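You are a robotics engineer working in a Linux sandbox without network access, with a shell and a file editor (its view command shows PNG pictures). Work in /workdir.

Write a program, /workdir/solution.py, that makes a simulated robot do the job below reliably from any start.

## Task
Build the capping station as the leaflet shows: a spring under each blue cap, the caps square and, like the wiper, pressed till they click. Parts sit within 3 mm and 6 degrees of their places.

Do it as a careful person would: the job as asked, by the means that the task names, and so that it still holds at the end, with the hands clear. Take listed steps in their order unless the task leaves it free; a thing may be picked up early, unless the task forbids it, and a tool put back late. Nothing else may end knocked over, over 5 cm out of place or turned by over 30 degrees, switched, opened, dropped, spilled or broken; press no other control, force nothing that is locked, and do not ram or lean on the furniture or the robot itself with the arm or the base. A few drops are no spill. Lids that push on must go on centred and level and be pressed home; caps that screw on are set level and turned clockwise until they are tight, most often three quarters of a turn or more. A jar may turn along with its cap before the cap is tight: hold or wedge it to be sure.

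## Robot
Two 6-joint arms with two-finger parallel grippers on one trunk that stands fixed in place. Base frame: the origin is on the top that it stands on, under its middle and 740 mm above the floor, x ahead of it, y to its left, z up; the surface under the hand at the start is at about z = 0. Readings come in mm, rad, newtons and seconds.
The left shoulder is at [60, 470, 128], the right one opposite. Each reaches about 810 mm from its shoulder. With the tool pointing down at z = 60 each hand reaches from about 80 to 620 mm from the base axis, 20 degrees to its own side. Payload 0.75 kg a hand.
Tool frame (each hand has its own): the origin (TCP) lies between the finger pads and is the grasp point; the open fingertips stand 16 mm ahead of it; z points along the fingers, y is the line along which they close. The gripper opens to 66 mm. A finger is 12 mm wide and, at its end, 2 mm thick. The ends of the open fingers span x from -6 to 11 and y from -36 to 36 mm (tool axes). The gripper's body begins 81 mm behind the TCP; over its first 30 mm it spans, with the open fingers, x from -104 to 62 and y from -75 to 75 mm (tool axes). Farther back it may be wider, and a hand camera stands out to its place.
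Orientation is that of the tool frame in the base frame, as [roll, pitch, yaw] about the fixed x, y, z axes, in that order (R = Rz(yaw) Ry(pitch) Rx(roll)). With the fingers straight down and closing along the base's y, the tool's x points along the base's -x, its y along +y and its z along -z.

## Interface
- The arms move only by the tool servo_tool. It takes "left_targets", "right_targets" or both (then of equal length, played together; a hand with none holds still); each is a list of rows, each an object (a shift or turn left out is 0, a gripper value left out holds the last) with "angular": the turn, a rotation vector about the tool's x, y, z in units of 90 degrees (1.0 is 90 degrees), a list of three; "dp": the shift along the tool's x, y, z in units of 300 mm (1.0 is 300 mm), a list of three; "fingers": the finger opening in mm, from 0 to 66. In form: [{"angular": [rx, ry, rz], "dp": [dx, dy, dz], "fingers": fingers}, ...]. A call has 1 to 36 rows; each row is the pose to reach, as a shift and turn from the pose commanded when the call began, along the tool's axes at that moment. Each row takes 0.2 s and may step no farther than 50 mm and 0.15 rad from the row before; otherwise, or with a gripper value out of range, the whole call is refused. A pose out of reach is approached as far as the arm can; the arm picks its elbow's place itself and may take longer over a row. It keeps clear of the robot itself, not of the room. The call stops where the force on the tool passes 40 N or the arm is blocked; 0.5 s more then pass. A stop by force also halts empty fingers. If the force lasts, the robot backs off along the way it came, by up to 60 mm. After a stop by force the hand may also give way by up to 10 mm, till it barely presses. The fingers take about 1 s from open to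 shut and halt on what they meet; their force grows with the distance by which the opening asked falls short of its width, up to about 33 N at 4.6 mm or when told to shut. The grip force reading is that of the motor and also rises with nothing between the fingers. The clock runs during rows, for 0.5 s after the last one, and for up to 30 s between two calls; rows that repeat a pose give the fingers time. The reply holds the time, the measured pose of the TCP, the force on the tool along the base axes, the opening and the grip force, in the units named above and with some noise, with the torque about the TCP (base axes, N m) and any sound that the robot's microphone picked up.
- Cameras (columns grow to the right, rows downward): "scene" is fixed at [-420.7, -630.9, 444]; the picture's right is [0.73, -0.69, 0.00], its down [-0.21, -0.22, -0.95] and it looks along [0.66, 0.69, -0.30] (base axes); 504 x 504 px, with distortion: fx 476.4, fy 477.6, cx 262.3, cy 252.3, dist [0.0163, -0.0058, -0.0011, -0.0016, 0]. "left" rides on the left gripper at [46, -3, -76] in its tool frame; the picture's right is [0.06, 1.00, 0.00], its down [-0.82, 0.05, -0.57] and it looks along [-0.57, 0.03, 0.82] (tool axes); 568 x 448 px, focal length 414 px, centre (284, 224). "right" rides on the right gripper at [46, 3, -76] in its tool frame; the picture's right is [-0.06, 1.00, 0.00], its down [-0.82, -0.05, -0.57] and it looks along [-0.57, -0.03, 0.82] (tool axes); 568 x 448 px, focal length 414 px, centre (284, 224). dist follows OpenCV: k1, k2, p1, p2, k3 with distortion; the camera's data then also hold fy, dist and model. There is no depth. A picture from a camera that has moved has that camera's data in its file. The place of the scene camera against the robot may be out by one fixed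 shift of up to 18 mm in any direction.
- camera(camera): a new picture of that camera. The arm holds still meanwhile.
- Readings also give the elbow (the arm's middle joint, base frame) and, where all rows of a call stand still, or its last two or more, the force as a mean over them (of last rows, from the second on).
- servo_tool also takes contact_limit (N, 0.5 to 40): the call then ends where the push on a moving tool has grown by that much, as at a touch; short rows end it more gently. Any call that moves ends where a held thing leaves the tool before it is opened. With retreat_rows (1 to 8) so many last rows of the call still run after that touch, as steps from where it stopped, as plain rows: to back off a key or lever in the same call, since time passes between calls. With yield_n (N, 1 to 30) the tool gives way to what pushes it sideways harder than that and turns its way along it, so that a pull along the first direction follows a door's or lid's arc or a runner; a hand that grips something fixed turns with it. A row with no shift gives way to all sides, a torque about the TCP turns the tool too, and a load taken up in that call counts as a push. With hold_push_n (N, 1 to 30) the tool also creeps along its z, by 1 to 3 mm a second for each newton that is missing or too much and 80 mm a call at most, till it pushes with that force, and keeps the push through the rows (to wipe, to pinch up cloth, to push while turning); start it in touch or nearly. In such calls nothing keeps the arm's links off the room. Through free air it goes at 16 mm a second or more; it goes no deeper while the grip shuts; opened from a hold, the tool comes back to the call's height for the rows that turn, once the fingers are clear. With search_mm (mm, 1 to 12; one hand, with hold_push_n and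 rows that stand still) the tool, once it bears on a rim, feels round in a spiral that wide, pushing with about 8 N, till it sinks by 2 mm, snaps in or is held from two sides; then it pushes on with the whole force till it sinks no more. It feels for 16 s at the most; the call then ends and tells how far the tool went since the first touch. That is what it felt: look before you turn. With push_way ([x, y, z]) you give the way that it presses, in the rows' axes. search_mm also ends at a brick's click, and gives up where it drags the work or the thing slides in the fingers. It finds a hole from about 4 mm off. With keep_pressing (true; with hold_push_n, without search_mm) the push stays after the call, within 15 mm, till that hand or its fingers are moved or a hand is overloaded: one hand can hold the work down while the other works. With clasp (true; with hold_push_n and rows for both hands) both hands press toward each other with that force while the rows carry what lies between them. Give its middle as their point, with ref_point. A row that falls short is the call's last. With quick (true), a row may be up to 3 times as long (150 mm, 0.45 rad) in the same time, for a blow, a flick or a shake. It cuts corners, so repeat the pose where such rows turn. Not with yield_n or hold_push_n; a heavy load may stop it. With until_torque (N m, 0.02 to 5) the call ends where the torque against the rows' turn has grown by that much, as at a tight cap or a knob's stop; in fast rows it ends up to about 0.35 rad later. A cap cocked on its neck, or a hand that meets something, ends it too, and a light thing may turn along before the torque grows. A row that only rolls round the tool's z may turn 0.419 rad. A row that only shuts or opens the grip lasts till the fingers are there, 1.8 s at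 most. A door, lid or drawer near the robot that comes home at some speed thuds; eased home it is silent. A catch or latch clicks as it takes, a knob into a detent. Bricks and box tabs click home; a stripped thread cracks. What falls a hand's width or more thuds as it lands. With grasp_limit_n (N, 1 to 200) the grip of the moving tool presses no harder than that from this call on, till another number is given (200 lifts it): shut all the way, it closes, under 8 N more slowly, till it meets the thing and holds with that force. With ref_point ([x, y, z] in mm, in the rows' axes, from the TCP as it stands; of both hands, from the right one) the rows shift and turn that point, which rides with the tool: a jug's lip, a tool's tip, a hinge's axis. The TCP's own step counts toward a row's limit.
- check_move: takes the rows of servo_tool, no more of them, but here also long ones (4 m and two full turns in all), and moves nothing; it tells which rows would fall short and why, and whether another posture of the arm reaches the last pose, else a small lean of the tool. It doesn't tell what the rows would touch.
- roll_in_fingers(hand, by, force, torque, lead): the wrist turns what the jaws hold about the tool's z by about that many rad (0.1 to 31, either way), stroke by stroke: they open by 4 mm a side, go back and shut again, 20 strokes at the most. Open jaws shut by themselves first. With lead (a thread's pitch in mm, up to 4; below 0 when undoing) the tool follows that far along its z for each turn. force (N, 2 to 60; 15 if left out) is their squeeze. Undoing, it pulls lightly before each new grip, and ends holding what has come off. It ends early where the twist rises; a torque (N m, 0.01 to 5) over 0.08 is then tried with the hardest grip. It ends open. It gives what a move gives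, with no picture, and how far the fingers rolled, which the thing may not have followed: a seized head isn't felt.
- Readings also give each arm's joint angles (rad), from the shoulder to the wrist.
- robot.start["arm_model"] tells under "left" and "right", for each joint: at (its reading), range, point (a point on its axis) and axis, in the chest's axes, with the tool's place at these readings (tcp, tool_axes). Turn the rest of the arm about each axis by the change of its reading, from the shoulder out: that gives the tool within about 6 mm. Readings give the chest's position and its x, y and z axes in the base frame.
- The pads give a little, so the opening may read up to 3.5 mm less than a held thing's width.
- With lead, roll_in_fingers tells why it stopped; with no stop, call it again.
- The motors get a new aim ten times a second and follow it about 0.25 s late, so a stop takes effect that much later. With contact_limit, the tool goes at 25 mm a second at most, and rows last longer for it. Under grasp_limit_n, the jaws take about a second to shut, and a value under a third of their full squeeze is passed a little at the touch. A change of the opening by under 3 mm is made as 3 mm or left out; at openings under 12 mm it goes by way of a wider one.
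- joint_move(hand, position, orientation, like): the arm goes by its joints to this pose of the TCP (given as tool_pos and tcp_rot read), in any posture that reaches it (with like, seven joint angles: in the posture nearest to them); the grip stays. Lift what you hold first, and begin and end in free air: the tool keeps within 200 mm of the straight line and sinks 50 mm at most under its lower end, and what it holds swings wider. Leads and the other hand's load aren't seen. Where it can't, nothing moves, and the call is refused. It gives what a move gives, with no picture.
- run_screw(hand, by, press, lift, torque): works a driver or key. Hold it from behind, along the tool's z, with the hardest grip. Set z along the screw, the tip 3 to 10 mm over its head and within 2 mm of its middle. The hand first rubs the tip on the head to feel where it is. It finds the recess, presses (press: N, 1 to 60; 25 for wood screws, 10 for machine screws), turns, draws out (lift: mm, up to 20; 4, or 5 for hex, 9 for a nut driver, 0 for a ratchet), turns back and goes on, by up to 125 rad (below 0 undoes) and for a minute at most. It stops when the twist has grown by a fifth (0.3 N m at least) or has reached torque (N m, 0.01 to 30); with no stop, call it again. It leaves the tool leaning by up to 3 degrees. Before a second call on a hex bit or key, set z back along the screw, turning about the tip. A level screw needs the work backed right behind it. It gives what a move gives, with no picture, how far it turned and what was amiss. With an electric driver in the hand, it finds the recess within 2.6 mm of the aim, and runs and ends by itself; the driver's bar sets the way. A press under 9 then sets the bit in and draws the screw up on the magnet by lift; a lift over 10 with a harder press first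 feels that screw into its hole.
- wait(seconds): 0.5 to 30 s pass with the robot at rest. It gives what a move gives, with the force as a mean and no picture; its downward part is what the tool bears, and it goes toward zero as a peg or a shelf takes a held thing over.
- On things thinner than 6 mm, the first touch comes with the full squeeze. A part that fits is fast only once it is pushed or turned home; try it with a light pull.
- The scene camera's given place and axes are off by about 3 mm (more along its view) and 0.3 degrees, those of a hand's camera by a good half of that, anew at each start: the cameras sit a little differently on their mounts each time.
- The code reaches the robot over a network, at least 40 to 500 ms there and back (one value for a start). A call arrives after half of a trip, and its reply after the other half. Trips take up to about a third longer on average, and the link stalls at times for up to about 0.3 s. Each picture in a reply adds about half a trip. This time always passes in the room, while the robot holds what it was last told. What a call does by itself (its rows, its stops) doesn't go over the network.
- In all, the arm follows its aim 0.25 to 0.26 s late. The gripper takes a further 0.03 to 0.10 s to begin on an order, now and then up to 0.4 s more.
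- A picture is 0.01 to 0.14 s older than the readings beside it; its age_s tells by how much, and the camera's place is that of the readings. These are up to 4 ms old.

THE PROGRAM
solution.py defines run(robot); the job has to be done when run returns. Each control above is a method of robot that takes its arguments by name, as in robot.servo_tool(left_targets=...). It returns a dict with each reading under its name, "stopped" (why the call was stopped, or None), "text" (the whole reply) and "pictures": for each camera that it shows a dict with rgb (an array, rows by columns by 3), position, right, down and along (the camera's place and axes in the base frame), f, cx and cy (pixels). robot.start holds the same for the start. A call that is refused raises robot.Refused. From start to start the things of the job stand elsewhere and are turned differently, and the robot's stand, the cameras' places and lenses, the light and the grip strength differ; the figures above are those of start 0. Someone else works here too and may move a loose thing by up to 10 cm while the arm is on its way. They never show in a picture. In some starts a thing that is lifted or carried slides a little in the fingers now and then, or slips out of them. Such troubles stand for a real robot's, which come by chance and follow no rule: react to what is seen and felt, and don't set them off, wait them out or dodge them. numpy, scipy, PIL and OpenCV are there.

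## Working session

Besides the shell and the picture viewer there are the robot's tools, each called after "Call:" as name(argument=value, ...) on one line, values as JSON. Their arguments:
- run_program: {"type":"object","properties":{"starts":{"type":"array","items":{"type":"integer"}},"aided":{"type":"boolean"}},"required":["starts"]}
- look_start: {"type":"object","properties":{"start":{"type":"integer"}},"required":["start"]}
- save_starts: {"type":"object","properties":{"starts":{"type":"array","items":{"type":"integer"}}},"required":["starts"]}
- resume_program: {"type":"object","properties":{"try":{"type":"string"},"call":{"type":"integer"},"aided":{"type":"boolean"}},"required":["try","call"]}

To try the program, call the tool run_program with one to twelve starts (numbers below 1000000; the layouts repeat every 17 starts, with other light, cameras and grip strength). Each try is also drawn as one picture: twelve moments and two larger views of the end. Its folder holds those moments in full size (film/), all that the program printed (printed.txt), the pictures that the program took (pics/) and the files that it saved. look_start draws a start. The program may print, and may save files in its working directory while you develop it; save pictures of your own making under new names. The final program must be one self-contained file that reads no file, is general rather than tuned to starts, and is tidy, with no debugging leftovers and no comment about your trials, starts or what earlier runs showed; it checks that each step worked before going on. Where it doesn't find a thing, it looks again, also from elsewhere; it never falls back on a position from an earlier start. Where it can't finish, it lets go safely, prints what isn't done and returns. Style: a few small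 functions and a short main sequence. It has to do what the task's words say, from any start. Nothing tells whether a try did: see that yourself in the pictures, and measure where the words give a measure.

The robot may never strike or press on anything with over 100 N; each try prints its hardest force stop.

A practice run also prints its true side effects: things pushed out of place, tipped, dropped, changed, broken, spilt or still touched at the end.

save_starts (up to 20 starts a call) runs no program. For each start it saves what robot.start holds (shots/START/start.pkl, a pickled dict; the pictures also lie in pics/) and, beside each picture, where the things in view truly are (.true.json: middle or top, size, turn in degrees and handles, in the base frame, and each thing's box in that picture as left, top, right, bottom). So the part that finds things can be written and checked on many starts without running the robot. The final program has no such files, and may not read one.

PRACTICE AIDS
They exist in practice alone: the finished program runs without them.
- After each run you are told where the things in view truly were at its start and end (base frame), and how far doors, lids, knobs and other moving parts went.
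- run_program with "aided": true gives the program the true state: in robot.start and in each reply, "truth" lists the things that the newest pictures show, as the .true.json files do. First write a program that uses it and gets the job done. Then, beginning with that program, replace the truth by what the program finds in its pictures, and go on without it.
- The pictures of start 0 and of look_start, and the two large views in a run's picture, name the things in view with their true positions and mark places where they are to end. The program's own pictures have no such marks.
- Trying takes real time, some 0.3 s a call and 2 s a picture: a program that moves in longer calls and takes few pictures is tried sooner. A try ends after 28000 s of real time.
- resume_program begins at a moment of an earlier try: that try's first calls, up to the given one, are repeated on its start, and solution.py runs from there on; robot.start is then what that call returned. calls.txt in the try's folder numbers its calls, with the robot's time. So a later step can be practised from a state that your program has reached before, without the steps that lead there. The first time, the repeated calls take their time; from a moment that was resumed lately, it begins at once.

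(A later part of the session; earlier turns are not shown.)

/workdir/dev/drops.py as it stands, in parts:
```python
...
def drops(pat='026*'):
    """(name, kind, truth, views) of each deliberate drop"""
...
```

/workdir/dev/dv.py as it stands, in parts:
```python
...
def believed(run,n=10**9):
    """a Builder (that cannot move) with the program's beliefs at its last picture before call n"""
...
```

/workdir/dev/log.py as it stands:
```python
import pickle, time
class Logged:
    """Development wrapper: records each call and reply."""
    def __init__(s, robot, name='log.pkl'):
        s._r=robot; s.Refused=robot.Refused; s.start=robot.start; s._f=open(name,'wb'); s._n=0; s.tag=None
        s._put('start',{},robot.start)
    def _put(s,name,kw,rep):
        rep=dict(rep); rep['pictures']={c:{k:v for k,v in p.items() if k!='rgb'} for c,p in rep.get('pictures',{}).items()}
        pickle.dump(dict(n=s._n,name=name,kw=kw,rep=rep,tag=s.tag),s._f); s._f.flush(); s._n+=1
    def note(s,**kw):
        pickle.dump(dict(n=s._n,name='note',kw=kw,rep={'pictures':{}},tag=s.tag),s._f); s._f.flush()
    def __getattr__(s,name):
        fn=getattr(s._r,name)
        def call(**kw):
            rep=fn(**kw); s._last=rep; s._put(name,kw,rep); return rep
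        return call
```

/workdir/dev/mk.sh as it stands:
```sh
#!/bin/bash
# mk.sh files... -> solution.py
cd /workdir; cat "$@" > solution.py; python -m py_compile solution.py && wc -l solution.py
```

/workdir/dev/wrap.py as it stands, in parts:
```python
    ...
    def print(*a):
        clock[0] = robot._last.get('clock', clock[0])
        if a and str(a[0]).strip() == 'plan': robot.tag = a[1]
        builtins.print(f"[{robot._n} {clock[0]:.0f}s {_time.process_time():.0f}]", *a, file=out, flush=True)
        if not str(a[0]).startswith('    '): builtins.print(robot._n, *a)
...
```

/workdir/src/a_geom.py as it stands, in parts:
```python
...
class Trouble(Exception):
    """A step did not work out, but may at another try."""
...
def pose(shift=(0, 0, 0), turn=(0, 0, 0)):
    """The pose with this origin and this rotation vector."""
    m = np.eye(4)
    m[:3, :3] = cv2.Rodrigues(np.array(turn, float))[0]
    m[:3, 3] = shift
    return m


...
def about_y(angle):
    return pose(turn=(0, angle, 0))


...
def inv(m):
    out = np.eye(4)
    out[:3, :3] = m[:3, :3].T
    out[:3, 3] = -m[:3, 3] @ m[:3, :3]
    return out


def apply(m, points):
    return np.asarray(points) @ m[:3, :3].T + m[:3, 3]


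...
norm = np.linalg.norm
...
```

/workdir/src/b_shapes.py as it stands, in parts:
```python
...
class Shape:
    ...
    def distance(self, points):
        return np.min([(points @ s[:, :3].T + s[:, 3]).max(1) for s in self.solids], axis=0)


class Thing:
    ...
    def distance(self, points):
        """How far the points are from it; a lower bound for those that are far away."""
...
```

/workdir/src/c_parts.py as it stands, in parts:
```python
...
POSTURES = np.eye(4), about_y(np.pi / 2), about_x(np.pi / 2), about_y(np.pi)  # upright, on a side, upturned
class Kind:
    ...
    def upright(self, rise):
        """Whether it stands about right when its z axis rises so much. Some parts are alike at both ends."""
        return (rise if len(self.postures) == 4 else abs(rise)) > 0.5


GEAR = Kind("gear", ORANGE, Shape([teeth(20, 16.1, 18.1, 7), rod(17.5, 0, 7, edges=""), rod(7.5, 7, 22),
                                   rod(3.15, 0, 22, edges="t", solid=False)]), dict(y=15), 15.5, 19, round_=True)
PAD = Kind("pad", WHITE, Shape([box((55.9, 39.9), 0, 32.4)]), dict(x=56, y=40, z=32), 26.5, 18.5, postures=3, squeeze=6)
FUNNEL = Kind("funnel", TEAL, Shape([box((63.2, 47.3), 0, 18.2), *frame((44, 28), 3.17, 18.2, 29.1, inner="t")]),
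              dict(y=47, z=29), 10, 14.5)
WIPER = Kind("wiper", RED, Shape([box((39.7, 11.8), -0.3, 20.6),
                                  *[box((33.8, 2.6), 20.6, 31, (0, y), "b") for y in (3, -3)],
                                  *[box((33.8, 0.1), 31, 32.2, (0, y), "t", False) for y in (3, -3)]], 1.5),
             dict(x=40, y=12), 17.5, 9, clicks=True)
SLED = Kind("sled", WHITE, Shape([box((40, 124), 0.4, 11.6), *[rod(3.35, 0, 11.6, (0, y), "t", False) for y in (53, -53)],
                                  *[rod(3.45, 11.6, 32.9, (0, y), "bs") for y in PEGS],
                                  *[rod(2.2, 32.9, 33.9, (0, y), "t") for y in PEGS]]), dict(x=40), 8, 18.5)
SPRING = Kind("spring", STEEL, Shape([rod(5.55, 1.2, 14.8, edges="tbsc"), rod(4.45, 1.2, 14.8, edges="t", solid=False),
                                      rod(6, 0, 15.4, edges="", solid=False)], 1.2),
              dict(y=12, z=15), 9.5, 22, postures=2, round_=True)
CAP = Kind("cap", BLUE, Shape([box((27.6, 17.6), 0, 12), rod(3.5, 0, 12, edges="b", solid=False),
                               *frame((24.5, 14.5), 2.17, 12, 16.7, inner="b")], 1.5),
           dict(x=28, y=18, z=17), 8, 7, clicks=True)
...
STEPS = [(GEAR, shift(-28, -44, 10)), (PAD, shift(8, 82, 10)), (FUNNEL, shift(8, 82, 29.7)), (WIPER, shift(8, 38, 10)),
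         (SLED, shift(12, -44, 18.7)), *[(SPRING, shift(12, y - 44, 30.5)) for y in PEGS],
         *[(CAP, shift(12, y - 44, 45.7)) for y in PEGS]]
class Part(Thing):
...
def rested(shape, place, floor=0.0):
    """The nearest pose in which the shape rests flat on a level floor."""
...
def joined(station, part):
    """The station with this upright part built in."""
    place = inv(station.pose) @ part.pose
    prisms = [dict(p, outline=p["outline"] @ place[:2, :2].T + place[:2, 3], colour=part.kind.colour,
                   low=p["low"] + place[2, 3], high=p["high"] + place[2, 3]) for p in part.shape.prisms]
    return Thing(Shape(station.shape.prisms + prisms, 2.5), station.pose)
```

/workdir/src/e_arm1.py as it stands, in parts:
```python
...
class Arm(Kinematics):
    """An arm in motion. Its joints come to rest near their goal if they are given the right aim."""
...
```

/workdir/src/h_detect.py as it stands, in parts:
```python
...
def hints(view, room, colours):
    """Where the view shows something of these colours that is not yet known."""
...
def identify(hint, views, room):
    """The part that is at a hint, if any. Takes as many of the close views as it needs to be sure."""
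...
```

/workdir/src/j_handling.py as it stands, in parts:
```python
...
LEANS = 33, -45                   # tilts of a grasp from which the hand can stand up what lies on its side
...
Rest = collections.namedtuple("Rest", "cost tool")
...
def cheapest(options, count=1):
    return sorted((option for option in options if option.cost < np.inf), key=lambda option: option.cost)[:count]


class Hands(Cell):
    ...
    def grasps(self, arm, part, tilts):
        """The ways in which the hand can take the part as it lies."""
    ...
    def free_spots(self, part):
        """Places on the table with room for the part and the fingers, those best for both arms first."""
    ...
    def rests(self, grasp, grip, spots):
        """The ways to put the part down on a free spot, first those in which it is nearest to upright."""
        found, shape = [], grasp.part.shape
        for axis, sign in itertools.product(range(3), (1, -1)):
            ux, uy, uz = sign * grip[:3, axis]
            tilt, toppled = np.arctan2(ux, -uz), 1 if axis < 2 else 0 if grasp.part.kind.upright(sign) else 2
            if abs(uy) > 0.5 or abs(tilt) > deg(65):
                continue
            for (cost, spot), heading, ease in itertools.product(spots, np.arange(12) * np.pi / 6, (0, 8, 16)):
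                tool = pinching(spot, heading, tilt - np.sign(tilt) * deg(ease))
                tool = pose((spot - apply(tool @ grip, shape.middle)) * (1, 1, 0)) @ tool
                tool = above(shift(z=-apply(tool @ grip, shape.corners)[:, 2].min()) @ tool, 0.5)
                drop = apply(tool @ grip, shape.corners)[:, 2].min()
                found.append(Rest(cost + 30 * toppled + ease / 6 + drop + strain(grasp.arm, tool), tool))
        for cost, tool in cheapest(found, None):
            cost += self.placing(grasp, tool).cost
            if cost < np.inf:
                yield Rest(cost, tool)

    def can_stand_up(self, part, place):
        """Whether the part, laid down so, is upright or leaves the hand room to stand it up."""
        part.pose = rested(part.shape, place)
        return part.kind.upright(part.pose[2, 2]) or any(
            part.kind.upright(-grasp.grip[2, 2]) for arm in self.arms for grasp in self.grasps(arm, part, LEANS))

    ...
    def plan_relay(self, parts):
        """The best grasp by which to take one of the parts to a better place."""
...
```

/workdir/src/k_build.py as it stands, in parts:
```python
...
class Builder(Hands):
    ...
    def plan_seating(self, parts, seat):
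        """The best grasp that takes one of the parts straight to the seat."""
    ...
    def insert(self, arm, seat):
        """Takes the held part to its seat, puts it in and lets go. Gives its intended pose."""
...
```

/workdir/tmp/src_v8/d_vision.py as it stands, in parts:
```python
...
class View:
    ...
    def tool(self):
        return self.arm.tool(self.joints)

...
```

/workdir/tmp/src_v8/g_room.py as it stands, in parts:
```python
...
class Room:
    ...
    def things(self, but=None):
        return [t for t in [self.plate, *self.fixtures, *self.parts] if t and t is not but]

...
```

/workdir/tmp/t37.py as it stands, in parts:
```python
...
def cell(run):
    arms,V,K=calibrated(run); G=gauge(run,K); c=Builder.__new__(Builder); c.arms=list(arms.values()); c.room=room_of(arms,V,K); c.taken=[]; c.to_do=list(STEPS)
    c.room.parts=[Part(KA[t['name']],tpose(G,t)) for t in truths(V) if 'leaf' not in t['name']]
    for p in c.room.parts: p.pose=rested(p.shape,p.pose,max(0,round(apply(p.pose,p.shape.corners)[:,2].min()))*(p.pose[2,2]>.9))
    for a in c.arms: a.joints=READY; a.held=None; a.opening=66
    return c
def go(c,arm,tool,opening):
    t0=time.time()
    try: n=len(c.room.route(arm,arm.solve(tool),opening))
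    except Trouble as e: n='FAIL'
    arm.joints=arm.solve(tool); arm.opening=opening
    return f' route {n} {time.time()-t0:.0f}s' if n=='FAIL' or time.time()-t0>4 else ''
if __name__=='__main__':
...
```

```bash
cd /workdir; export OMP_NUM_THREADS=1 OPENBLAS_NUM_THREADS=1; cat > tmp/t67.py <<'E'
# stand-up plans for a cap on its short side
import sys,time; sys.path.insert(0,'dev'); from drops import *
S.print=lambda *a:0
for i,(name,kind,t,V) in enumerate(drops('026*')):
    if name not in sys.argv[1].split(','): continue
    c=believed('026_start'+name.split('.')[0],V[0].n); spot=t['at']*(1,1,0)+(0,0,10); t0=time.time()
    H=[h for h in hints(V[0],c.room,[kind.colour]) if norm(h.spot-spot)<50+h.size/2]
    part=H and identify(min(H,key=lambda h:norm(h.spot-spot)),iter(V),c.room); c.room.parts.append(part)
    print(name,t['tilt'],part.middle,part.pose[2,:3],'plate',apply(inv(c.room.plate.pose),part.middle))
    spots=c.free_spots(part)
    for arm,tilt in itertools.product(c.arms,(0,-15,15,-30,*LEANS)):
        for g in cheapest(c.grasps(arm,part,[tilt]),6):
            r=list(itertools.islice(c.rests(g,g.grip,spots),1))
            print('  ',arm.hand,tilt,g.width,g.opening,round(g.cost,1),g.grip[2,:3],r and (round(r[0].cost,1),(r[0].tool@g.grip)[2,:3]))
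E
python tmp/t67.py 4.1,9.0
```

```text
4.1 90 [363.34 -73.19  13.8 ] [-1. -0. -0.] plate [ 92.39 -97.56  13.8 ]
   left -15 18 36 2.1 [ 0.97  0.   -0.26] (np.float64(30.5), array([-1., -0., -0.]))
   left 15 18 36 3.8 [ 0.97  0.   -0.26] (np.float64(30.4), array([-1., -0.,  0.]))
   left -30 18 36 5.8 [ 0.87 -0.   -0.5 ] (np.float64(30.6), array([-1.,  0., -0.]))
   right 0 17 35 0.3 [ 1.  0. -0.] (np.float64(30.4), array([-1., -0.,  0.]))
   right 0 18 36 0.4 [ 1. -0.  0.] (np.float64(30.4), array([-1.,  0.,  0.]))
   right 0 18 36 0.4 [ 1. -0.  0.] (np.float64(30.4), array([-1.,  0., -0.]))
   right 0 17 35 2.5 [ 1.  0. -0.] (np.float64(30.4), array([-1.,  0.,  0.]))
   right -15 17 35 1.3 [ 0.97 -0.26 -0.  ] (np.float64(30.4), array([-1., -0., -0.]))
   right -15 18 36 1.4 [ 0.97 -0.    0.26] (np.float64(30.4), array([-1., -0.,  0.]))
   right -15 18 36 1.5 [ 0.97  0.   -0.26] (np.float64(30.4), array([-1., -0., -0.]))
   right -15 17 35 4.0 [0.97 0.26 0.  ] (np.float64(30.4), array([-1.,  0., -0.]))
   right 15 18 36 1.4 [ 0.97  0.   -0.26] (np.float64(30.7), array([-1., -0.,  0.]))
   right 15 18 36 1.4 [ 0.97 -0.    0.26] (np.float64(30.8), array([-1.,  0., -0.]))
   right 15 17 35 1.6 [0.97 0.26 0.  ] (np.float64(30.7), array([-1., -0., -0.]))
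   right 15 17 35 2.8 [ 0.97 -0.26 -0.  ] (np.float64(30.7), array([-1.,  0., -0.]))
   right -30 18 36 2.5 [ 0.87 -0.    0.5 ] (np.float64(30.6), array([-1., -0.,  0.]))
   right -30 17 35 3.2 [ 0.87 -0.5  -0.  ] (np.float64(30.6), array([-1., -0., -0.]))
   right -30 18 36 6.0 [ 0.87 -0.   -0.5 ] (np.float64(30.6), array([-1.,  0., -0.]))
   right 33 18 36 2.6 [ 0.84 -0.    0.54] (np.float64(30.7), array([-1., -0., -0.]))
   right 33 17 35 4.8 [ 0.84 -0.54  0.  ] (np.float64(30.7), array([-1.,  0., -0.]))
   right -45 18 36 3.5 [ 0.71 -0.    0.71] (np.float64(30.8), array([-1., -0.,  0.]))
9.0 90 [ 80.69 -80.48  13.8 ] [-1.  0. -0.] plate [-148.71  -56.85   13.8 ]
   left 0 18 36 0.7 [1. 0. 0.] (np.float64(31.7), array([-1.,  0., -0.]))
   left 0 17 35 0.7 [ 1. -0.  0.] (np.float64(31.7), array([-1., -0.,  0.]))
   left -15 17 35 1.8 [ 0.97  0.26 -0.  ] (np.float64(31.6), array([-1.,  0., -0.]))
   left 15 17 35 1.7 [0.97 0.26 0.  ] (np.float64(31.6), array([-1., -0., -0.]))
   left -30 17 35 3.0 [ 0.87  0.5  -0.  ] (np.float64(31.9), array([-1.,  0., -0.]))
   left -45 17 35 8.2 [ 0.71  0.71 -0.  ] (np.float64(31.8), array([-1.,  0.,  0.]))
   right 0 17 35 0.4 [ 1. -0.  0.] (np.float64(31.6), array([-1., -0.,  0.]))
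   right -15 18 36 1.3 [ 0.97 -0.    0.26] (np.float64(32.0), array([-1., -0.,  0.]))
   right -15 17 35 1.5 [ 0.97  0.26 -0.  ] (np.float64(32.1), array([-1.,  0., -0.]))
   right 15 17 35 1.4 [0.97 0.26 0.  ] (np.float64(31.6), array([-1., -0., -0.]))
   right -30 17 35 2.5 [ 0.87  0.5  -0.  ] (np.float64(31.7), array([-1.,  0., -0.]))
   right -30 18 36 4.4 [ 0.87 -0.    0.5 ] (np.float64(31.7), array([-1.,  0.,  0.]))
   right -45 17 35 6.5 [ 0.71  0.71 -0.  ] (np.float64(31.8), array([-1.,  0.,  0.]))
```

```bash
cd /workdir; export OMP_NUM_THREADS=1 OPENBLAS_NUM_THREADS=1; cat > tmp/t68.py <<'E'
# relay sequences for toppled parts
import sys,time; sys.path.insert(0,'dev'); sys.path.insert(0,'tmp'); from t37 import *
rng=np.random.default_rng(int(sys.argv[1]))
for kind,k in [(CAP,1),(CAP,2),(CAP,3),(WIPER,1),(WIPER,2),(WIPER,3),(PAD,1),(PAD,2),(FUNNEL,1),(FUNNEL,2),(FUNNEL,3),(SPRING,1),(GEAR,3),(SLED,2)]:
    c=cell(ALL[rng.integers(17)]); i=[s[0] for s in STEPS].index(kind)
    for kk,seat in STEPS[:i]:
        p=[p for p in c.room.parts if p.kind is kk][0]; c.room.parts.remove(p); c.room.plate=joined(c.room.plate,Part(kk,c.room.plate.pose@seat))
    part=[p for p in c.room.parts if p.kind is kind][0]; seat=STEPS[i][1]; c.to_do=list(STEPS[i:])
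    while True:
        spot=c.room.plate.middle*(1,1,0)+(*rng.uniform(-200,200,2),0); part.pose=rested(kind.shape,pose(spot,(0,0,rng.uniform(0,7)))@POSTURES[k])
        if min(t.distance(apply(part.pose,kind.shape.corners)).min() for t in c.room.things(but=part))>15 and spot[0]>50: break
    s=f'{kind.name} {k} {spot.round()}'; t0=time.time()
    for n in range(6):
        if c.plan_seating([part],seat): s+=' DIRECT'; break
        g=c.plan_relay([part])
        if not g: s+=' NO PLAN'; break
        rest=cheapest([Rest(k+10*(not c.can_stand_up(part,t@g.grip)),t) for k,t in itertools.islice(c.rests(g,g.grip,c.free_spots(part)),24)])[0]
        part.pose=rested(part.shape,rest.tool@g.grip)
        if part.pose[2,2]<-.9 and len(kind.postures)<4: part.pose=rested(part.shape,part.pose@about_y(np.pi))
        s+=f' | {g.arm.hand[0]} w{g.width} c{g.cost:.0f} {g.grip[2,:3].round(1)} -> {part.pose[2,:3].round()}'
    print(s,f'{time.time()-t0:.0f}s',flush=True)
E
(timeout 560 python tmp/t68.py 0 > tmp/o0.txt 2>&1 &) ; timeout 560 python tmp/t68.py 1 > tmp/o1.txt 2>&1; sleep 5; cat tmp/o0.txt tmp/o1.txt
```

```text
cap 1 [ 186. -158.    0.] | r w18 c5 [ 0.8  0.  -0.5] -> [-0. -0.  1.] DIRECT 3s
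cap 2 [405. 138.   0.] | l w28 c7 [-0.  -0.8 -0.5] -> [0. 0. 1.] DIRECT 3s
cap 3 [293. 247.   0.] | l w28 c36 [ 0.  -0.5  0.8] -> [ 0.  1. -0.] | r w28 c8 [-0.  -0.8 -0.5] -> [-0.  0.  1.] DIRECT 7s
wiper 1 [429. 169.   0.] | l w12 c13 [ 0.9  0.  -0.5] -> [-0.  0.  1.] DIRECT 2s
wiper 2 [109. 206.   0.] | l w40 c9 [-0.  -0.9 -0.5] -> [-0.  0.  1.] DIRECT 2s
wiper 3 [172. 173.   0.] | l w12 c33 [-0.5  0.   0.8] -> [1. 0. 0.] | r w12 c5 [-0.8  0.  -0.5] -> [-0. -0.  1.] DIRECT 5s
pad 1 [137.   3.   0.] | r w40 c4 [ 0.8  0.  -0.5] -> [0. 0. 1.] DIRECT 4s
pad 2 [ 170. -107.    0.] | l w56 c7 [-0.  -0.8 -0.5] -> [ 0. -0.  1.] DIRECT 3s
funnel 1 [112. 105.   0.] | l w47 c6 [ 0.8 -0.  -0.5] -> [-0.  0.  1.] DIRECT 3s
funnel 2 [481. 211.   0.] | l w29 c31 [-0. -1. -0.] -> [0. 1. 0.] | l w29 c31 [-0. -1. -0.] -> [0. 1. 0.] | l w29 c31 [-0. -1. -0.] -> [0. 1. 0.] | l w29 c31 [-0. -1. -0.] -> [-0.  1.  0.] | l w29 c31 [-0. -1. -0.] -> [-0.  1.  0.] | l w29 c31 [-0. -1. -0.] -> [-0.  1.  0.] 9s
funnel 3 [449. 213.   0.] | l w47 c35 [-0.5  0.   0.8] -> [ 1. -0.  0.] | l w47 c7 [-0.8  0.  -0.5] -> [0. 0. 1.] DIRECT 5s
spring 1 [375. 169.   0.] | l w12 c7 [ 0.7  0.  -0.7] -> [-0.  0.  1.] DIRECT 6s
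gear 3 [464. 183.   0.] | l w15 c35 [0.  0.5 0.8] -> [-0. -1.  0.] | r w15 c5 [ 0.   0.8 -0.5] -> [-0.  0.  1.] DIRECT 11s
sled 2 [395. -71.   0.] | l w40 c11 [ 0.  -0.9 -0.5] -> [-0.  0.  1.] DIRECT 2s
cap 1 [ 453. -117.    0.] | r w17 c31 [ 1.  0. -0.] -> [-1.  0.  0.] | r w18 c6 [ 0.7  0.  -0.7] -> [-0. -0.  1.] DIRECT 5s
cap 2 [374.  41.   0.] | l w28 c6 [ 0.  -0.8 -0.5] -> [0. 0. 1.] DIRECT 2s
cap 3 [376. -62.   0.] | r w28 c36 [ 0.  -0.5  0.8] -> [ 0.  1. -0.] | l w28 c8 [-0.  -0.8 -0.5] -> [0. 0. 1.] DIRECT 7s
wiper 1 [ 443. -160.    0.] | r w12 c6 [ 0.8  0.  -0.5] -> [ 0. -0.  1.] DIRECT 1s
wiper 2 [103.  83.   0.] | r w40 c33 [ 0. -1. -0.] -> [-0.  1.  0.] | r w40 c7 [-0.  -0.7 -0.7] -> [0. 0. 1.] DIRECT 3s
wiper 3 [135. 154.   0.] | l w12 c34 [ 0.5 -0.   0.8] -> [-1. -0. -0.] | l w12 c4 [ 0.8 -0.  -0.5] -> [0. 0. 1.] DIRECT 6s
pad 1 [106.  98.   0.] | l w40 c7 [ 0.8  0.  -0.5] -> [ 0. -0.  1.] DIRECT 4s
pad 2 [109. 166.   0.] | r w56 c9 [-0.  -0.9 -0.5] -> [0. 0. 1.] DIRECT 3s
funnel 1 [400. 212.   0.] | l w47 c7 [ 0.8  0.  -0.5] -> [-0.  0.  1.] DIRECT 2s
funnel 2 [271. 184.   0.] | l w29 c33 [-0. -1. -0.] -> [0. 1. 0.] | r w29 c33 [-0. -1. -0.] -> [0. 1. 0.] | r w29 c33 [-0. -1. -0.] -> [0. 1. 0.] | r w29 c33 [-0. -1. -0.] -> [0. 1. 0.] | r w29 c33 [-0. -1. -0.] -> [0. 1. 0.] | r w29 c33 [-0. -1. -0.] -> [0. 1. 0.] 12s
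funnel 3 [322. 128.   0.] | l w47 c40 [-0.5  0.   0.8] -> [ 1. -0.  0.] | r w47 c9 [-0.8  0.  -0.5] -> [0. 0. 1.] DIRECT 5s
spring 1 [ 478. -130.    0.] | l w12 c10 [ 0.7  0.  -0.7] -> [-0. -0.  1.] DIRECT 5s
gear 3 [181. 177.   0.] | l w15 c34 [ 0.5 -0.   0.8] -> [-1.  0. -0.] | r w15 c11 [ 0.8 -0.2 -0.5] -> [-0.  0.  1.] DIRECT 13s
sled 2 [125. -25.   0.] | l w40 c10 [-0.  -0.8 -0.5] -> [0. 0. 1.] DIRECT 1s
```

```bash
cd /workdir; export OMP_NUM_THREADS=1 OPENBLAS_NUM_THREADS=1; python - <<'E'
import sys; sys.path.insert(0,'dev'); from sub import sub
sub('c_parts.py','''        return (rise if len(self.postures) == 4 else abs(rise)) > 0.5
''','''        return (rise if len(self.postures) == 4 else abs(rise)) > 0.5

    def quarter_turns(self, axis, sign):
        """How many the hand has to give it to stand it up when this one of its axes points up or down."""
        if axis == 2:
            return 0 if self.upright(sign) else 2
        return 1 if self.round or "yx"[axis] in self.widths else 2
''')
sub('j_handling.py','''            tilt, toppled = np.arctan2(ux, -uz), 1 if axis < 2 else 0 if grasp.part.kind.upright(sign) else 2
''','''            tilt, toppled = np.arctan2(ux, -uz), grasp.part.kind.quarter_turns(axis, sign)
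''')
E
sed -i 's/^for kind,k in \[\(.*\)\]:$/for kind,k in [(FUNNEL,2)]*3 if len(sys.argv)>2 else [\1]:/' tmp/t68.py; python tmp/t68.py 0 f; (timeout 500 python tmp/t37.py 0 > tmp/o0.txt 2>&1 &) ; timeout 500 python tmp/t37.py 1 > tmp/o1.txt 2>&1; sleep 20; cat tmp/o0.txt tmp/o1.txt
```

```text
funnel 2 [ 186. -158.    0.] | r w29 c36 [-0.5 -0.8 -0. ] -> [ 1. -0.  0.] | l w47 c7 [-0.8  0.  -0.5] -> [ 0. -0.  1.] DIRECT 4s
funnel 2 [405. 138.   0.] | l w29 c35 [ 0.5 -0.8  0. ] -> [-1. -0. -0.] | r w47 c7 [ 0.8  0.  -0.5] -> [-0.  0.  1.] DIRECT 5s
funnel 2 [ 77. 216.   0.] | l w29 c34 [ 0.5 -0.8 -0. ] -> [-1. -0. -0.] | r w47 c6 [ 0.8  0.  -0.5] -> [-0.  0.  1.] DIRECT 5s
010_start17
011_start20
011_start27
  spring False right [ 391. -261.    6.] w15 o33 c35.4 tilt0 1s
      -> [113.  34.   6.] [-1. -0.  0.]
  spring False right [113.  34.   6.] w12 o18 c14.8 tilt36 5s
      -> [120.  30.   0.] [-0. -0.  1.]
011_start31
  spring False right [307. -54.  10.] w12 o30 c1.1 tilt0 5s
      -> [150.   0.   0.] [0. 0. 1.]
  spring False right [ 443. -218.    6.] w12 o30 c6.7 tilt33 3s
      -> [120.  15.   0.] [-0. -0.  1.]
019_start38
  cap False right [ 47. -72.   0.] w18 o36 c4.8 tilt30 1s
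      -> [120.  15.   0.] [-0.  0.  1.]
019_start40
  spring False right [ 221. -139.    6.] w12 o30 c1.2 tilt0 6s
      -> [135. -30.   0.] [0. 0. 1.]
  spring False right [212.   6.   6.] w12 o30 c32.5 tilt0 6s
      -> [150.  -7.   6.] [-1.  0.  0.]
  spring False right [150.  -7.   6.] w12 o30 c8.0 tilt33 5s
      -> [120.  15.   0.] [-0.  0.  1.]
  cap False right [ 144. -326.    0.] w18 o36 c3.4 tilt15 1s
      -> [150. -15.   0.] [-0.  0.  1.]
019_start43
  cap True right [441. -89.   0.] w28 o46 c7.8 tilt0 0s
019_start47
  pad True left [191. 375.   0.] w56 o62 c5.2 tilt15 0s
019_start50
  spring False right [277. -46.   6.] w12 o30 c2.4 tilt0 6s
011_start18
  spring False left [339.  53.   6.] w12 o30 c1.8 tilt0 5s
      -> [150. -30.   0.] [0. 0. 1.]
011_start24
  spring True right [215.  11.   0.] w12 o30 c5.3 tilt0 2s
011_start29
016_start2
  spring False left [309.  33.  10.] w12 o30 c1.1 tilt0 6s
      -> [150.   0.   0.] [ 0. -0.  1.]
019_start39
  spring False left [213.  91.  10.] w12 o30 c4.1 tilt0 6s
      -> [285.   0.   0.] [ 0. -0.  1.]
  spring False right [  76. -349.    0.] w12 o30 c6.0 tilt33 1s
      -> [285.  -0.   0.] [-0.  0.  1.]
019_start42
  cap False right [  87. -332.    0.] w18 o36 c4.9 tilt33 0s
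      -> [120. -30.   0.] [ 0. -0.  1.]
019_start45
  spring False right [287. -42.  10.] w12 o30 c1.0 tilt0 5s
      -> [150.   0.   0.] [0. 0. 1.]
  wiper False left [203. 392.   0.] w12 o30 c3.6 tilt15 0s
      -> [135. -75.   0.] [-0.  0.  1.]
019_start49
  spring True right [439. -21.   0.] w12 o30 c7.0 tilt0 0s
```

```bash
cd /workdir; cat > dev/slip.py <<'E'


_send = Arm.send
def _slipping(self, aims, fingers=None, **options):
    """development: let a few parts fall on their way, and leave the rest to the program"""
    import sys
    cell, robot = Arm.cell, self.robot
    if not hasattr(cell, 'rng'):
        cell.rng = np.random.default_rng(int(abs(robot.start['left_tool_pos'][0] * 1000 + robot.start['right_tool_pos'][1] * 77)))
        cell.slips = set(cell.rng.choice(13, 3, replace=False))
    step = len(STEPS) - len(cell.to_do)
    if not (self.held and step in cell.slips and sys._getframe(1).f_code.co_name == 'follow' and len(aims) > 6):
        return _send(self, aims, fingers, **options)
    cell.slips.remove(step); k = int(cell.rng.integers(1, len(aims) - 3)); held = self.held
    _send(self, aims[:k]); self.held = None; at = self.now @ held.part.grip
    _send(self, aims[k:k + 3] + [aims[k + 2]] * 2, 66); _send(self, [self.aim], 0); self.held = held
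    self.goal, self.adrift = self.joints, True
    print('    SLIP', held.part.kind.name, at[:3, 3], apply(inv(cell.room.plate.pose), at[:3, 3]))
    raise Trouble(f'{held.part.kind.name} dropped on purpose')
Arm.send = _slipping
E
dev/mk.sh src/*.py dev/log.py dev/wrap.py dev/slip.py
```

```text
1622 solution.py
```

Call:
run_program(starts=[0,2,3,4,5,6,8,10,12,13], aided=true)

```text
start 0: the program ran to its end; ended at 1398 s after 558 calls; force stops 0; side effects: none; picture: runs/027_start0/film.png
truly, at the start (base frame, mm): lift gear middle [144.0, -7.0, 11.0], turned -115.0 degrees; waste ink pad middle [435.0, 43.0, 17.0], turned -146.0 degrees; spittoon funnel middle [127.0, 322.0, 15.0], turned 64.0 degrees; cap sled middle [84.0, 102.0, 17.0], turned -99.0 degrees; cap spring middle [264.0, 204.0, 8.0], turned 101.0 degrees; cap spring middle [255.0, -128.0, 8.0], turned -20.0 degrees; cap spring middle [423.0, -57.0, 8.0], turned 28.0 degrees; cap spring middle [365.0, -93.0, 8.0], turned 170.0 degrees; nozzle wiper middle [342.0, 280.0, 16.0], turned 140.0 degrees; nozzle cap middle [288.0, -259.0, 9.0], turned 89.0 degrees; nozzle cap middle [427.0, -114.0, 9.0], turned 60.0 degrees; nozzle cap middle [507.0, -270.0, 9.0], turned 34.0 degrees; nozzle cap middle [222.0, -195.0, 9.0], turned -78.0 degrees; peg strip middle [375.0, -255.0, 8.0], turned -90.0 degrees; station leaflet middle [619.0, 59.0, 133.0], turned -87.0 degrees
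truly, at the end (base frame, mm): lift gear middle [249.0, -19.0, 21.0], turned -128.0 degrees; spittoon funnel middle [285.0, 108.0, 45.0], turned 90.0 degrees; cap sled middle [289.0, -19.0, 36.0], turned -90.0 degrees; cap spring middle [289.0, -55.0, 39.0], turned 80.0 degrees; nozzle wiper middle [285.0, 63.0, 26.0], turned 90.0 degrees; nozzle cap middle [289.0, -31.0, 55.0], turned 90.0 degrees; nozzle cap middle [289.0, -55.0, 55.0], turned 90.0 degrees; nozzle cap middle [289.0, 17.0, 55.0], turned 90.0 degrees; nozzle cap middle [289.0, -7.0, 55.0], turned -90.0 degrees; peg strip middle [375.0, -255.0, 8.0], turned -90.0 degrees
354 Trying again: spring dropped on purpose
421 Trying again: cap dropped on purpose
471 Trying again: cap dropped on purpose
554 The capping station is built.

start 2: the program ran to its end; ended at 1969 s after 675 calls; force stops 0; side effects: none; picture: runs/027_start2/film.png
truly, at the start (base frame, mm): lift gear middle [433.0, -60.0, 11.0], turned 149.0 degrees; waste ink pad middle [337.0, 447.0, 17.0], turned 144.0 degrees; spittoon funnel middle [240.0, 224.0, 15.0], turned 106.0 degrees; cap sled middle [359.0, 242.0, 17.0], turned 68.0 degrees; cap spring middle [159.0, -126.0, 8.0], turned -139.0 degrees; cap spring middle [308.0, 32.0, 18.0], turned -138.0 degrees; cap spring middle [93.0, -62.0, 8.0], turned 109.0 degrees; cap spring middle [475.0, -304.0, 8.0], turned 129.0 degrees; nozzle wiper middle [235.0, 436.0, 16.0], turned -95.0 degrees; nozzle cap middle [290.0, -382.0, 9.0], turned 157.0 degrees; nozzle cap middle [378.0, -130.0, 9.0], turned 125.0 degrees; nozzle cap middle [425.0, -190.0, 9.0], turned -154.0 degrees; nozzle cap middle [524.0, -202.0, 9.0], turned 165.0 degrees; station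 leaflet middle [626.0, 57.0, 133.0], turned -88.0 degrees; peg strip middle [375.0, -255.0, 8.0], turned -90.0 degrees
truly, at the end (base frame, mm): lift gear middle [249.0, -19.0, 21.0], turned 180.0 degrees; spittoon funnel middle [284.0, 108.0, 45.0], turned 90.0 degrees; cap sled middle [289.0, -19.0, 36.0], turned 90.0 degrees; cap spring middle [288.0, -56.0, 39.0], turned -38.0 degrees; nozzle wiper middle [285.0, 63.0, 26.0], turned -90.0 degrees; nozzle cap middle [289.0, -7.0, 55.0], turned -90.0 degrees; nozzle cap middle [289.0, -55.0, 55.0], turned 90.0 degrees; nozzle cap middle [289.0, 17.0, 55.0], turned -90.0 degrees; nozzle cap middle [289.0, -31.0, 55.0], turned -90.0 degrees; peg strip middle [375.0, -255.0, 8.0], turned -90.0 degrees
288 Trying again: sled dropped on purpose
387 Trying again: spring dropped on purpose
538 Trying again: cap dropped on purpose
671 The capping station is built.

start 3: the program ran to its end; ended at 1616 s after 557 calls; force stops 0; side effects: none; picture: runs/027_start3/film.png
truly, at the start (base frame, mm): lift gear middle [106.0, -61.0, 11.0], turned -157.0 degrees; waste ink pad middle [28.0, 198.0, 17.0], turned -146.0 degrees; spittoon funnel middle [37.0, 99.0, 15.0], turned 123.0 degrees; cap sled middle [442.0, 358.0, 17.0], turned 97.0 degrees; cap spring middle [353.0, -102.0, 8.0], turned -159.0 degrees; cap spring middle [369.0, -16.0, 8.0], turned 97.0 degrees; cap spring middle [327.0, 110.0, 8.0], turned 93.0 degrees; nozzle wiper middle [202.0, 232.0, 16.0], turned 7.0 degrees; nozzle cap middle [142.0, -119.0, 9.0], turned -173.0 degrees; nozzle cap middle [389.0, -279.0, 9.0], turned 14.0 degrees; nozzle cap middle [337.0, 27.0, 9.0], turned 97.0 degrees; nozzle cap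 middle [231.0, -151.0, 9.0], turned 93.0 degrees; station leaflet middle [554.0, -16.0, 133.0], turned -85.0 degrees; peg strip middle [325.0, -255.0, 8.0], turned -90.0 degrees
truly, at the end (base frame, mm): lift gear middle [199.0, -19.0, 21.0], turned -157.0 degrees; spittoon funnel middle [235.0, 107.0, 45.0], turned 90.0 degrees; cap sled middle [239.0, -19.0, 36.0], turned 90.0 degrees; cap spring middle [238.0, -7.0, 39.0], turned -114.0 degrees; cap spring middle [238.0, -55.0, 39.0], turned 173.0 degrees; cap spring middle [238.0, -32.0, 39.0], turned 176.0 degrees; nozzle wiper middle [235.0, 63.0, 26.0], turned -90.0 degrees; nozzle cap middle [238.0, -55.0, 55.0], turned -90.0 degrees; nozzle cap middle [239.0, 17.0, 55.0], turned 90.0 degrees; nozzle cap middle [239.0, -7.0, 55.0], turned 90.0 degrees; nozzle cap middle [239.0, -31.0, 55.0], turned 90.0 degrees; peg strip middle [325.0, -255.0, 8.0], turned -90.0 degrees
182 Trying again: pad dropped on purpose
229 Trying again: the funnel or something beside it has moved
277 Trying again: wiper dropped on purpose
322 Trying again: sled dropped on purpose
553 The capping station is built.

start 4: the program ran to its end; ended at 2251 s after 746 calls; force stops 0; side effects: none; picture: runs/027_start4/film.png
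truly, at the start (base frame, mm): lift gear middle [265.0, -149.0, 11.0], turned -72.0 degrees; waste ink pad middle [440.0, 111.0, 17.0], turned 161.0 degrees; spittoon funnel middle [178.0, 331.0, 15.0], turned -172.0 degrees; cap sled middle [429.0, 315.0, 17.0], turned -144.0 degrees; cap spring middle [481.0, -70.0, 8.0], turned -162.0 degrees; cap spring middle [205.0, -131.0, 8.0], turned 93.0 degrees; cap spring middle [291.0, -280.0, 8.0], turned 11.0 degrees; cap spring middle [482.0, -185.0, 8.0], turned 165.0 degrees; nozzle wiper middle [363.0, 206.0, 16.0], turned -61.0 degrees; nozzle cap middle [441.0, -260.0, 9.0], turned 151.0 degrees; nozzle cap middle [355.0, -427.0, 9.0], turned 40.0 degrees; nozzle cap middle [318.0, -335.0, 9.0], turned -18.0 degrees; peg strip middle [375.0, -255.0, 8.0], turned -90.0 degrees; station leaflet middle [615.0, 0.0, 133.0], turned -92.0 degrees
truly, at the end (base frame, mm): lift gear middle [249.0, -19.0, 21.0], turned -57.0 degrees; waste ink pad middle [285.0, 107.0, 27.0], turned -90.0 degrees; spittoon funnel middle [286.0, 106.0, 45.0], turned -90.0 degrees; cap sled middle [289.0, -20.0, 36.0], turned 90.0 degrees; cap spring middle [289.0, -31.0, 39.0], turned 93.0 degrees; cap spring middle [289.0, 17.0, 39.0], turned 51.0 degrees; cap spring middle [289.0, -8.0, 39.0], turned -6.0 degrees; cap spring middle [289.0, -55.0, 39.0], turned -72.0 degrees; nozzle wiper middle [285.0, 63.0, 26.0], turned -89.0 degrees; nozzle cap middle [289.0, -32.0, 55.0], turned -89.0 degrees; nozzle cap middle [289.0, -8.0, 55.0], turned -89.0 degrees; nozzle cap middle [289.0, -56.0, 55.0], turned 90.0 degrees; nozzle cap middle [289.0, 16.0, 55.0], turned 90.0 degrees; peg strip middle [375.0, -255.0, 8.0], turned -90.0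 degrees
249 Trying again: wiper dropped on purpose
380 Trying again: spring dropped on purpose
534 Trying again: cap dropped on purpose
599 Trying again: a pose was out of reach
741 The capping station is built.

start 5: the program ran to its end; ended at 1453 s after 565 calls; force stops 0; side effects: none; picture: runs/027_start5/film.png
truly, at the start (base frame, mm): lift gear middle [190.0, -238.0, 11.0], turned 53.0 degrees; waste ink pad middle [254.0, 335.0, 17.0], turned 121.0 degrees; spittoon funnel middle [264.0, 508.0, 15.0], turned 169.0 degrees; cap sled middle [356.0, 405.0, 17.0], turned -92.0 degrees; cap spring middle [237.0, -89.0, 8.0], turned 58.0 degrees; cap spring middle [213.0, 91.0, 18.0], turned -144.0 degrees; cap spring middle [60.0, -244.0, 8.0], turned -124.0 degrees; cap spring middle [77.0, -349.0, 8.0], turned -162.0 degrees; nozzle wiper middle [318.0, 214.0, 16.0], turned -174.0 degrees; nozzle cap middle [282.0, 95.0, 9.0], turned 125.0 degrees; nozzle cap middle [413.0, -170.0, 9.0], turned 171.0 degrees; nozzle cap middle [351.0, -18.0, 9.0], turned -1.0 degrees; nozzle cap middle [414.0, -234.0, 9.0], turned 71.0 degrees; peg strip middle [275.0, -205.0, 8.0], turned -90.0 degrees; station leaflet middle [535.0, 147.0, 133.0], turned -90.0 degrees
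truly, at the end (base frame, mm): lift gear middle [149.0, 31.0, 21.0], turned 69.0 degrees; spittoon funnel middle [184.0, 157.0, 45.0], turned 90.0 degrees; cap sled middle [189.0, 31.0, 36.0], turned -90.0 degrees; cap spring middle [188.0, 19.0, 39.0], turned 121.0 degrees; cap spring middle [188.0, 67.0, 39.0], turned -172.0 degrees; cap spring middle [189.0, 42.0, 39.0], turned -81.0 degrees; cap spring middle [189.0, -5.0, 39.0], turned -149.0 degrees; nozzle wiper middle [185.0, 113.0, 26.0], turned 90.0 degrees; nozzle cap middle [189.0, 67.0, 55.0], turned 90.0 degrees; nozzle cap middle [189.0, 19.0, 55.0], turned -90.0 degrees; nozzle cap middle [189.0, -5.0, 55.0], turned -90.0 degrees; nozzle cap middle [189.0, 43.0, 55.0], turned 91.0 degrees; peg strip middle [275.0, -205.0, 8.0], turned -90.0 degrees; station leaflet middle [535.0, 147.0, 133.0], turned -90.0 degrees
280 Trying again: sled dropped on purpose
407 Trying again: spring dropped on purpose
526 Trying again: cap dropped on purpose
561 The capping station is built.

start 6: the program ran to its end; ended at 2055 s after 767 calls; force stops 0; side effects: none; picture: runs/027_start6/film.png
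truly, at the start (base frame, mm): lift gear middle [415.0, -85.0, 11.0], turned 157.0 degrees; waste ink pad middle [413.0, 62.0, 17.0], turned 133.0 degrees; spittoon funnel middle [93.0, 63.0, 15.0], turned -34.0 degrees; cap sled middle [377.0, 270.0, 17.0], turned 70.0 degrees; cap spring middle [487.0, -206.0, 8.0], turned 29.0 degrees; cap spring middle [217.0, -136.0, 14.0], turned 33.0 degrees; cap spring middle [395.0, -170.0, 8.0], turned 11.0 degrees; nozzle wiper middle [286.0, 185.0, 16.0], turned -40.0 degrees; nozzle cap middle [225.0, -261.0, 9.0], turned -62.0 degrees; nozzle cap middle [279.0, -306.0, 9.0], turned 101.0 degrees; nozzle cap middle [326.0, -386.0, 9.0], turned 116.0 degrees; peg strip middle [375.0, -305.0, 8.0], turned -90.0 degrees; station leaflet middle [624.0, 22.0, 133.0], turned -91.0 degrees
truly, at the end (base frame, mm): lift gear middle [249.0, -69.0, 21.0], turned -172.0 degrees; spittoon funnel middle [285.0, 57.0, 45.0], turned -90.0 degrees; cap sled middle [289.0, -69.0, 36.0], turned 90.0 degrees; cap spring middle [289.0, -106.0, 39.0], turned -23.0 degrees; nozzle wiper middle [285.0, 13.0, 26.0], turned -90.0 degrees; nozzle cap middle [289.0, -57.0, 55.0], turned -90.0 degrees; nozzle cap middle [289.0, -33.0, 55.0], turned 90.0 degrees; nozzle cap middle [289.0, -105.0, 55.0], turned -90.0 degrees; nozzle cap middle [289.0, -81.0, 55.0], turned -89.0 degrees; peg strip middle [375.0, -305.0, 8.0], turned -90.0 degrees
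301 Trying again: sled dropped on purpose
372 Trying again: spring dropped on purpose
419 Trying again: the spring is not between the fingers
631 Trying again: cap dropped on purpose
763 The capping station is built.

start 8: the program ran to its end; ended at 1840 s after 642 calls; force stops 0; side effects: none; picture: runs/027_start8/film.png
truly, at the start (base frame, mm): lift gear middle [146.0, -164.0, 11.0], turned 4.0 degrees; waste ink pad middle [409.0, 185.0, 17.0], turned -13.0 degrees; spittoon funnel middle [87.0, 167.0, 15.0], turned -118.0 degrees; cap sled middle [423.0, 32.0, 17.0], turned 51.0 degrees; cap spring middle [556.0, -325.0, 8.0], turned -9.0 degrees; cap spring middle [323.0, -306.0, 8.0], turned -13.0 degrees; cap spring middle [196.0, -386.0, 8.0], turned -77.0 degrees; nozzle wiper middle [422.0, 262.0, 16.0], turned -125.0 degrees; nozzle cap middle [335.0, -448.0, 9.0], turned -91.0 degrees; nozzle cap middle [283.0, -175.0, 9.0], turned -179.0 degrees; nozzle cap middle [467.0, -133.0, 9.0], turned 153.0 degrees; nozzle cap middle [90.0, -332.0, 9.0], turned -23.0 degrees; peg strip middle [375.0, -255.0, 8.0], turned -90.0 degrees
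truly, at the end (base frame, mm): lift gear middle [249.0, -19.0, 21.0], turned 4.0 degrees; waste ink pad middle [285.0, 107.0, 27.0], turned 90.0 degrees; spittoon funnel middle [286.0, 107.0, 45.0], turned -90.0 degrees; cap sled middle [289.0, -19.0, 36.0], turned -90.0 degrees; nozzle wiper middle [285.0, 63.0, 26.0], turned 90.0 degrees; nozzle cap middle [289.0, -55.0, 55.0], turned 90.0 degrees; nozzle cap middle [289.0, 17.0, 55.0], turned -90.0 degrees; nozzle cap middle [289.0, -7.0, 55.0], turned 89.0 degrees; nozzle cap middle [289.0, -31.0, 55.0], turned -90.0 degrees; peg strip middle [375.0, -255.0, 8.0], turned -90.0 degrees
349 Trying again: spring dropped on purpose
475 Trying again: cap dropped on purpose
527 Trying again: cap dropped on purpose
637 The capping station is built.

start 10: the program ran to its end; ended at 1922 s after 735 calls; force stops 0; side effects: none; picture: runs/027_start10/film.png
truly, at the start (base frame, mm): waste ink pad middle [333.0, 298.0, 17.0], turned -82.0 degrees; spittoon funnel middle [107.0, 293.0, 15.0], turned 109.0 degrees; cap sled middle [423.0, 401.0, 17.0], turned 143.0 degrees; cap spring middle [387.0, 43.0, 8.0], turned 64.0 degrees; cap spring middle [273.0, -229.0, 8.0], turned 65.0 degrees; cap spring middle [401.0, -265.0, 6.0], turned -141.0 degrees; nozzle wiper middle [443.0, 34.0, 16.0], turned -172.0 degrees; nozzle cap middle [317.0, -381.0, 9.0], turned -83.0 degrees; nozzle cap middle [231.0, -101.0, 9.0], turned -29.0 degrees; nozzle cap middle [402.0, 131.0, 9.0], turned 75.0 degrees; nozzle cap middle [218.0, -297.0, 9.0], turned -85.0 degrees; peg strip middle [394.0, -209.0, 8.0], turned -55.0 degrees; station leaflet middle [603.0, 99.0, 133.0], turned -86.0 degrees
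truly, at the end (base frame, mm): lift gear middle [249.0, 31.0, 21.0], turned -146.0 degrees; spittoon funnel middle [285.0, 158.0, 45.0], turned -90.0 degrees; cap sled middle [289.0, 30.0, 36.0], turned 90.0 degrees; cap spring middle [288.0, 19.0, 39.0], turned 17.0 degrees; cap spring middle [289.0, 42.0, 39.0], turned 93.0 degrees; cap spring middle [289.0, -6.0, 39.0], turned 18.0 degrees; nozzle wiper middle [285.0, 113.0, 26.0], turned -90.0 degrees; nozzle cap middle [289.0, 18.0, 55.0], turned -89.0 degrees; nozzle cap middle [289.0, -6.0, 55.0], turned -90.0 degrees; nozzle cap middle [289.0, 66.0, 55.0], turned 90.0 degrees; nozzle cap middle [289.0, 42.0, 55.0], turned -89.0 degrees; peg strip middle [394.0, -209.0, 8.0], turned -55.0 degrees
223 Trying again: the fingers missed the wiper
247 Trying again: wiper dropped on purpose
424 Trying again: the spring or something beside it has moved
597 Trying again: cap dropped on purpose
691 Trying again: cap dropped on purpose
731 The capping station is built.

start 12: the program ran to its end; ended at 1759 s after 661 calls; force stops 0; side effects: none; picture: runs/027_start12/film.png
truly, at the start (base frame, mm): lift gear middle [302.0, -234.0, 11.0], turned -107.0 degrees; waste ink pad middle [128.0, 286.0, 17.0], turned -131.0 degrees; spittoon funnel middle [81.0, 178.0, 15.0], turned 120.0 degrees; cap sled middle [435.0, 149.0, 17.0], turned 88.0 degrees; cap spring middle [278.0, -75.0, 8.0], turned -167.0 degrees; cap spring middle [368.0, -396.0, 8.0], turned 32.0 degrees; cap spring middle [421.0, -33.0, 8.0], turned 158.0 degrees; nozzle wiper middle [458.0, 273.0, 16.0], turned -75.0 degrees; nozzle cap middle [448.0, -96.0, 9.0], turned 49.0 degrees; nozzle cap middle [250.0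, -116.0, 9.0], turned -26.0 degrees; nozzle cap middle [377.0, 114.0, 9.0], turned 161.0 degrees; nozzle cap middle [366.0, -86.0, 9.0], turned 80.0 degrees; peg strip middle [375.0, -205.0, 8.0], turned -90.0 degrees; station leaflet middle [601.0, 70.0, 133.0], turned -91.0 degrees
truly, at the end (base frame, mm): lift gear middle [249.0, 31.0, 21.0], turned -84.0 degrees; waste ink pad middle [285.0, 156.0, 27.0], turned -90.0 degrees; spittoon funnel middle [285.0, 156.0, 45.0], turned -90.0 degrees; cap sled middle [289.0, 31.0, 36.0], turned 90.0 degrees; cap spring middle [289.0, -6.0, 39.0], turned 60.0 degrees; cap spring middle [288.0, 19.0, 39.0], turned 39.0 degrees; cap spring middle [288.0, 66.0, 39.0], turned -67.0 degrees; cap spring middle [289.0, 42.0, 39.0], turned -143.0 degrees; nozzle wiper middle [285.0, 113.0, 26.0], turned -90.0 degrees; nozzle cap middle [289.0, -5.0, 55.0], turned 90.0 degrees; nozzle cap middle [289.0, 19.0, 55.0], turned 90.0 degrees; nozzle cap middle [289.0, 67.0, 55.0], turned 90.0 degrees; nozzle cap middle [289.0, 43.0, 55.0], turned -90.0 degrees; peg strip middle [375.0, -205.0, 8.0], turned -90.0 degrees
265 Trying again: spring dropped on purpose
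318 Trying again: spring dropped on purpose
546 Trying again: cap dropped on purpose
622 Trying again: the cap or something beside it has moved
656 The capping station is built.

start 13: the program ran to its end; ended at 2122 s after 475 calls; force stops 0; side effects: none; picture: runs/027_start13/film.png
truly, at the start (base frame, mm): lift gear middle [201.0, -163.0, 11.0], turned 31.0 degrees; waste ink pad middle [188.0, 374.0, 17.0], turned -15.0 degrees; spittoon funnel middle [418.0, 185.0, 15.0], turned -51.0 degrees; cap sled middle [287.0, 280.0, 17.0], turned 179.0 degrees; cap spring middle [435.0, -276.0, 8.0], turned -108.0 degrees; cap spring middle [408.0, 108.0, 8.0], turned 142.0 degrees; cap spring middle [169.0, -42.0, 8.0], turned -114.0 degrees; nozzle wiper middle [432.0, 24.0, 16.0], turned -30.0 degrees; nozzle cap middle [32.0, -190.0, 9.0], turned 100.0 degrees; nozzle cap middle [443.0, -77.0, 9.0], turned 73.0 degrees; nozzle cap middle [445.0, -165.0, 9.0], turned -122.0 degrees; peg strip middle [375.0, -255.0, 8.0], turned -90.0 degrees; station leaflet middle [607.0, -20.0, 133.0], turned -95.0 degrees
truly, at the end (base frame, mm): lift gear middle [249.0, -19.0, 21.0], turned -31.0 degrees; waste ink pad middle [285.0, 107.0, 27.0], turned -90.0 degrees; spittoon funnel middle [285.0, 106.0, 45.0], turned -90.0 degrees; cap sled middle [360.0, -17.0, 15.0], turned 82.0 degrees; cap spring middle [414.0, -202.0, 8.0], turned -111.0 degrees; cap spring middle [408.0, 108.0, 8.0], turned 142.0 degrees; cap spring middle [169.0, -42.0, 8.0], turned -114.0 degrees; nozzle wiper middle [285.0, 63.0, 26.0], turned 90.0 degrees; nozzle cap middle [32.0, -190.0, 9.0], turned 100.0 degrees; nozzle cap middle [443.0, -77.0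, 9.0], turned 73.0 degrees; nozzle cap middle [445.0, -165.0, 9.0], turned -122.0 degrees; peg strip middle [375.0, -255.0, 8.0], turned -90.0 degrees
157 Trying again: gear dropped on purpose
287 Trying again: sled dropped on purpose
304 Trying again: the sled or something beside it has moved
317 Trying again: there is no way to take the sled
330 Trying again: there is no way to take the sled
342 Trying again: there is no way to take the sled
357 Trying again: the sled or something beside it has moved
371 Trying again: there is no way to take the sled
384 Trying again: there is no way to take the sled
396 Trying again: there is no way to take the sled
408 Trying again: there is no way to take the sled
420 Trying again: there is no way to take the sled
433 Trying again: there is no way to take the sled
445 Trying again: there is no way to take the sled
470 Trying again: the sled or something beside it has moved
470 Not finished: the sled or something beside it has moved. Still to be fitted: sled, spring, spring, spring, spring, cap, cap, cap, cap
```

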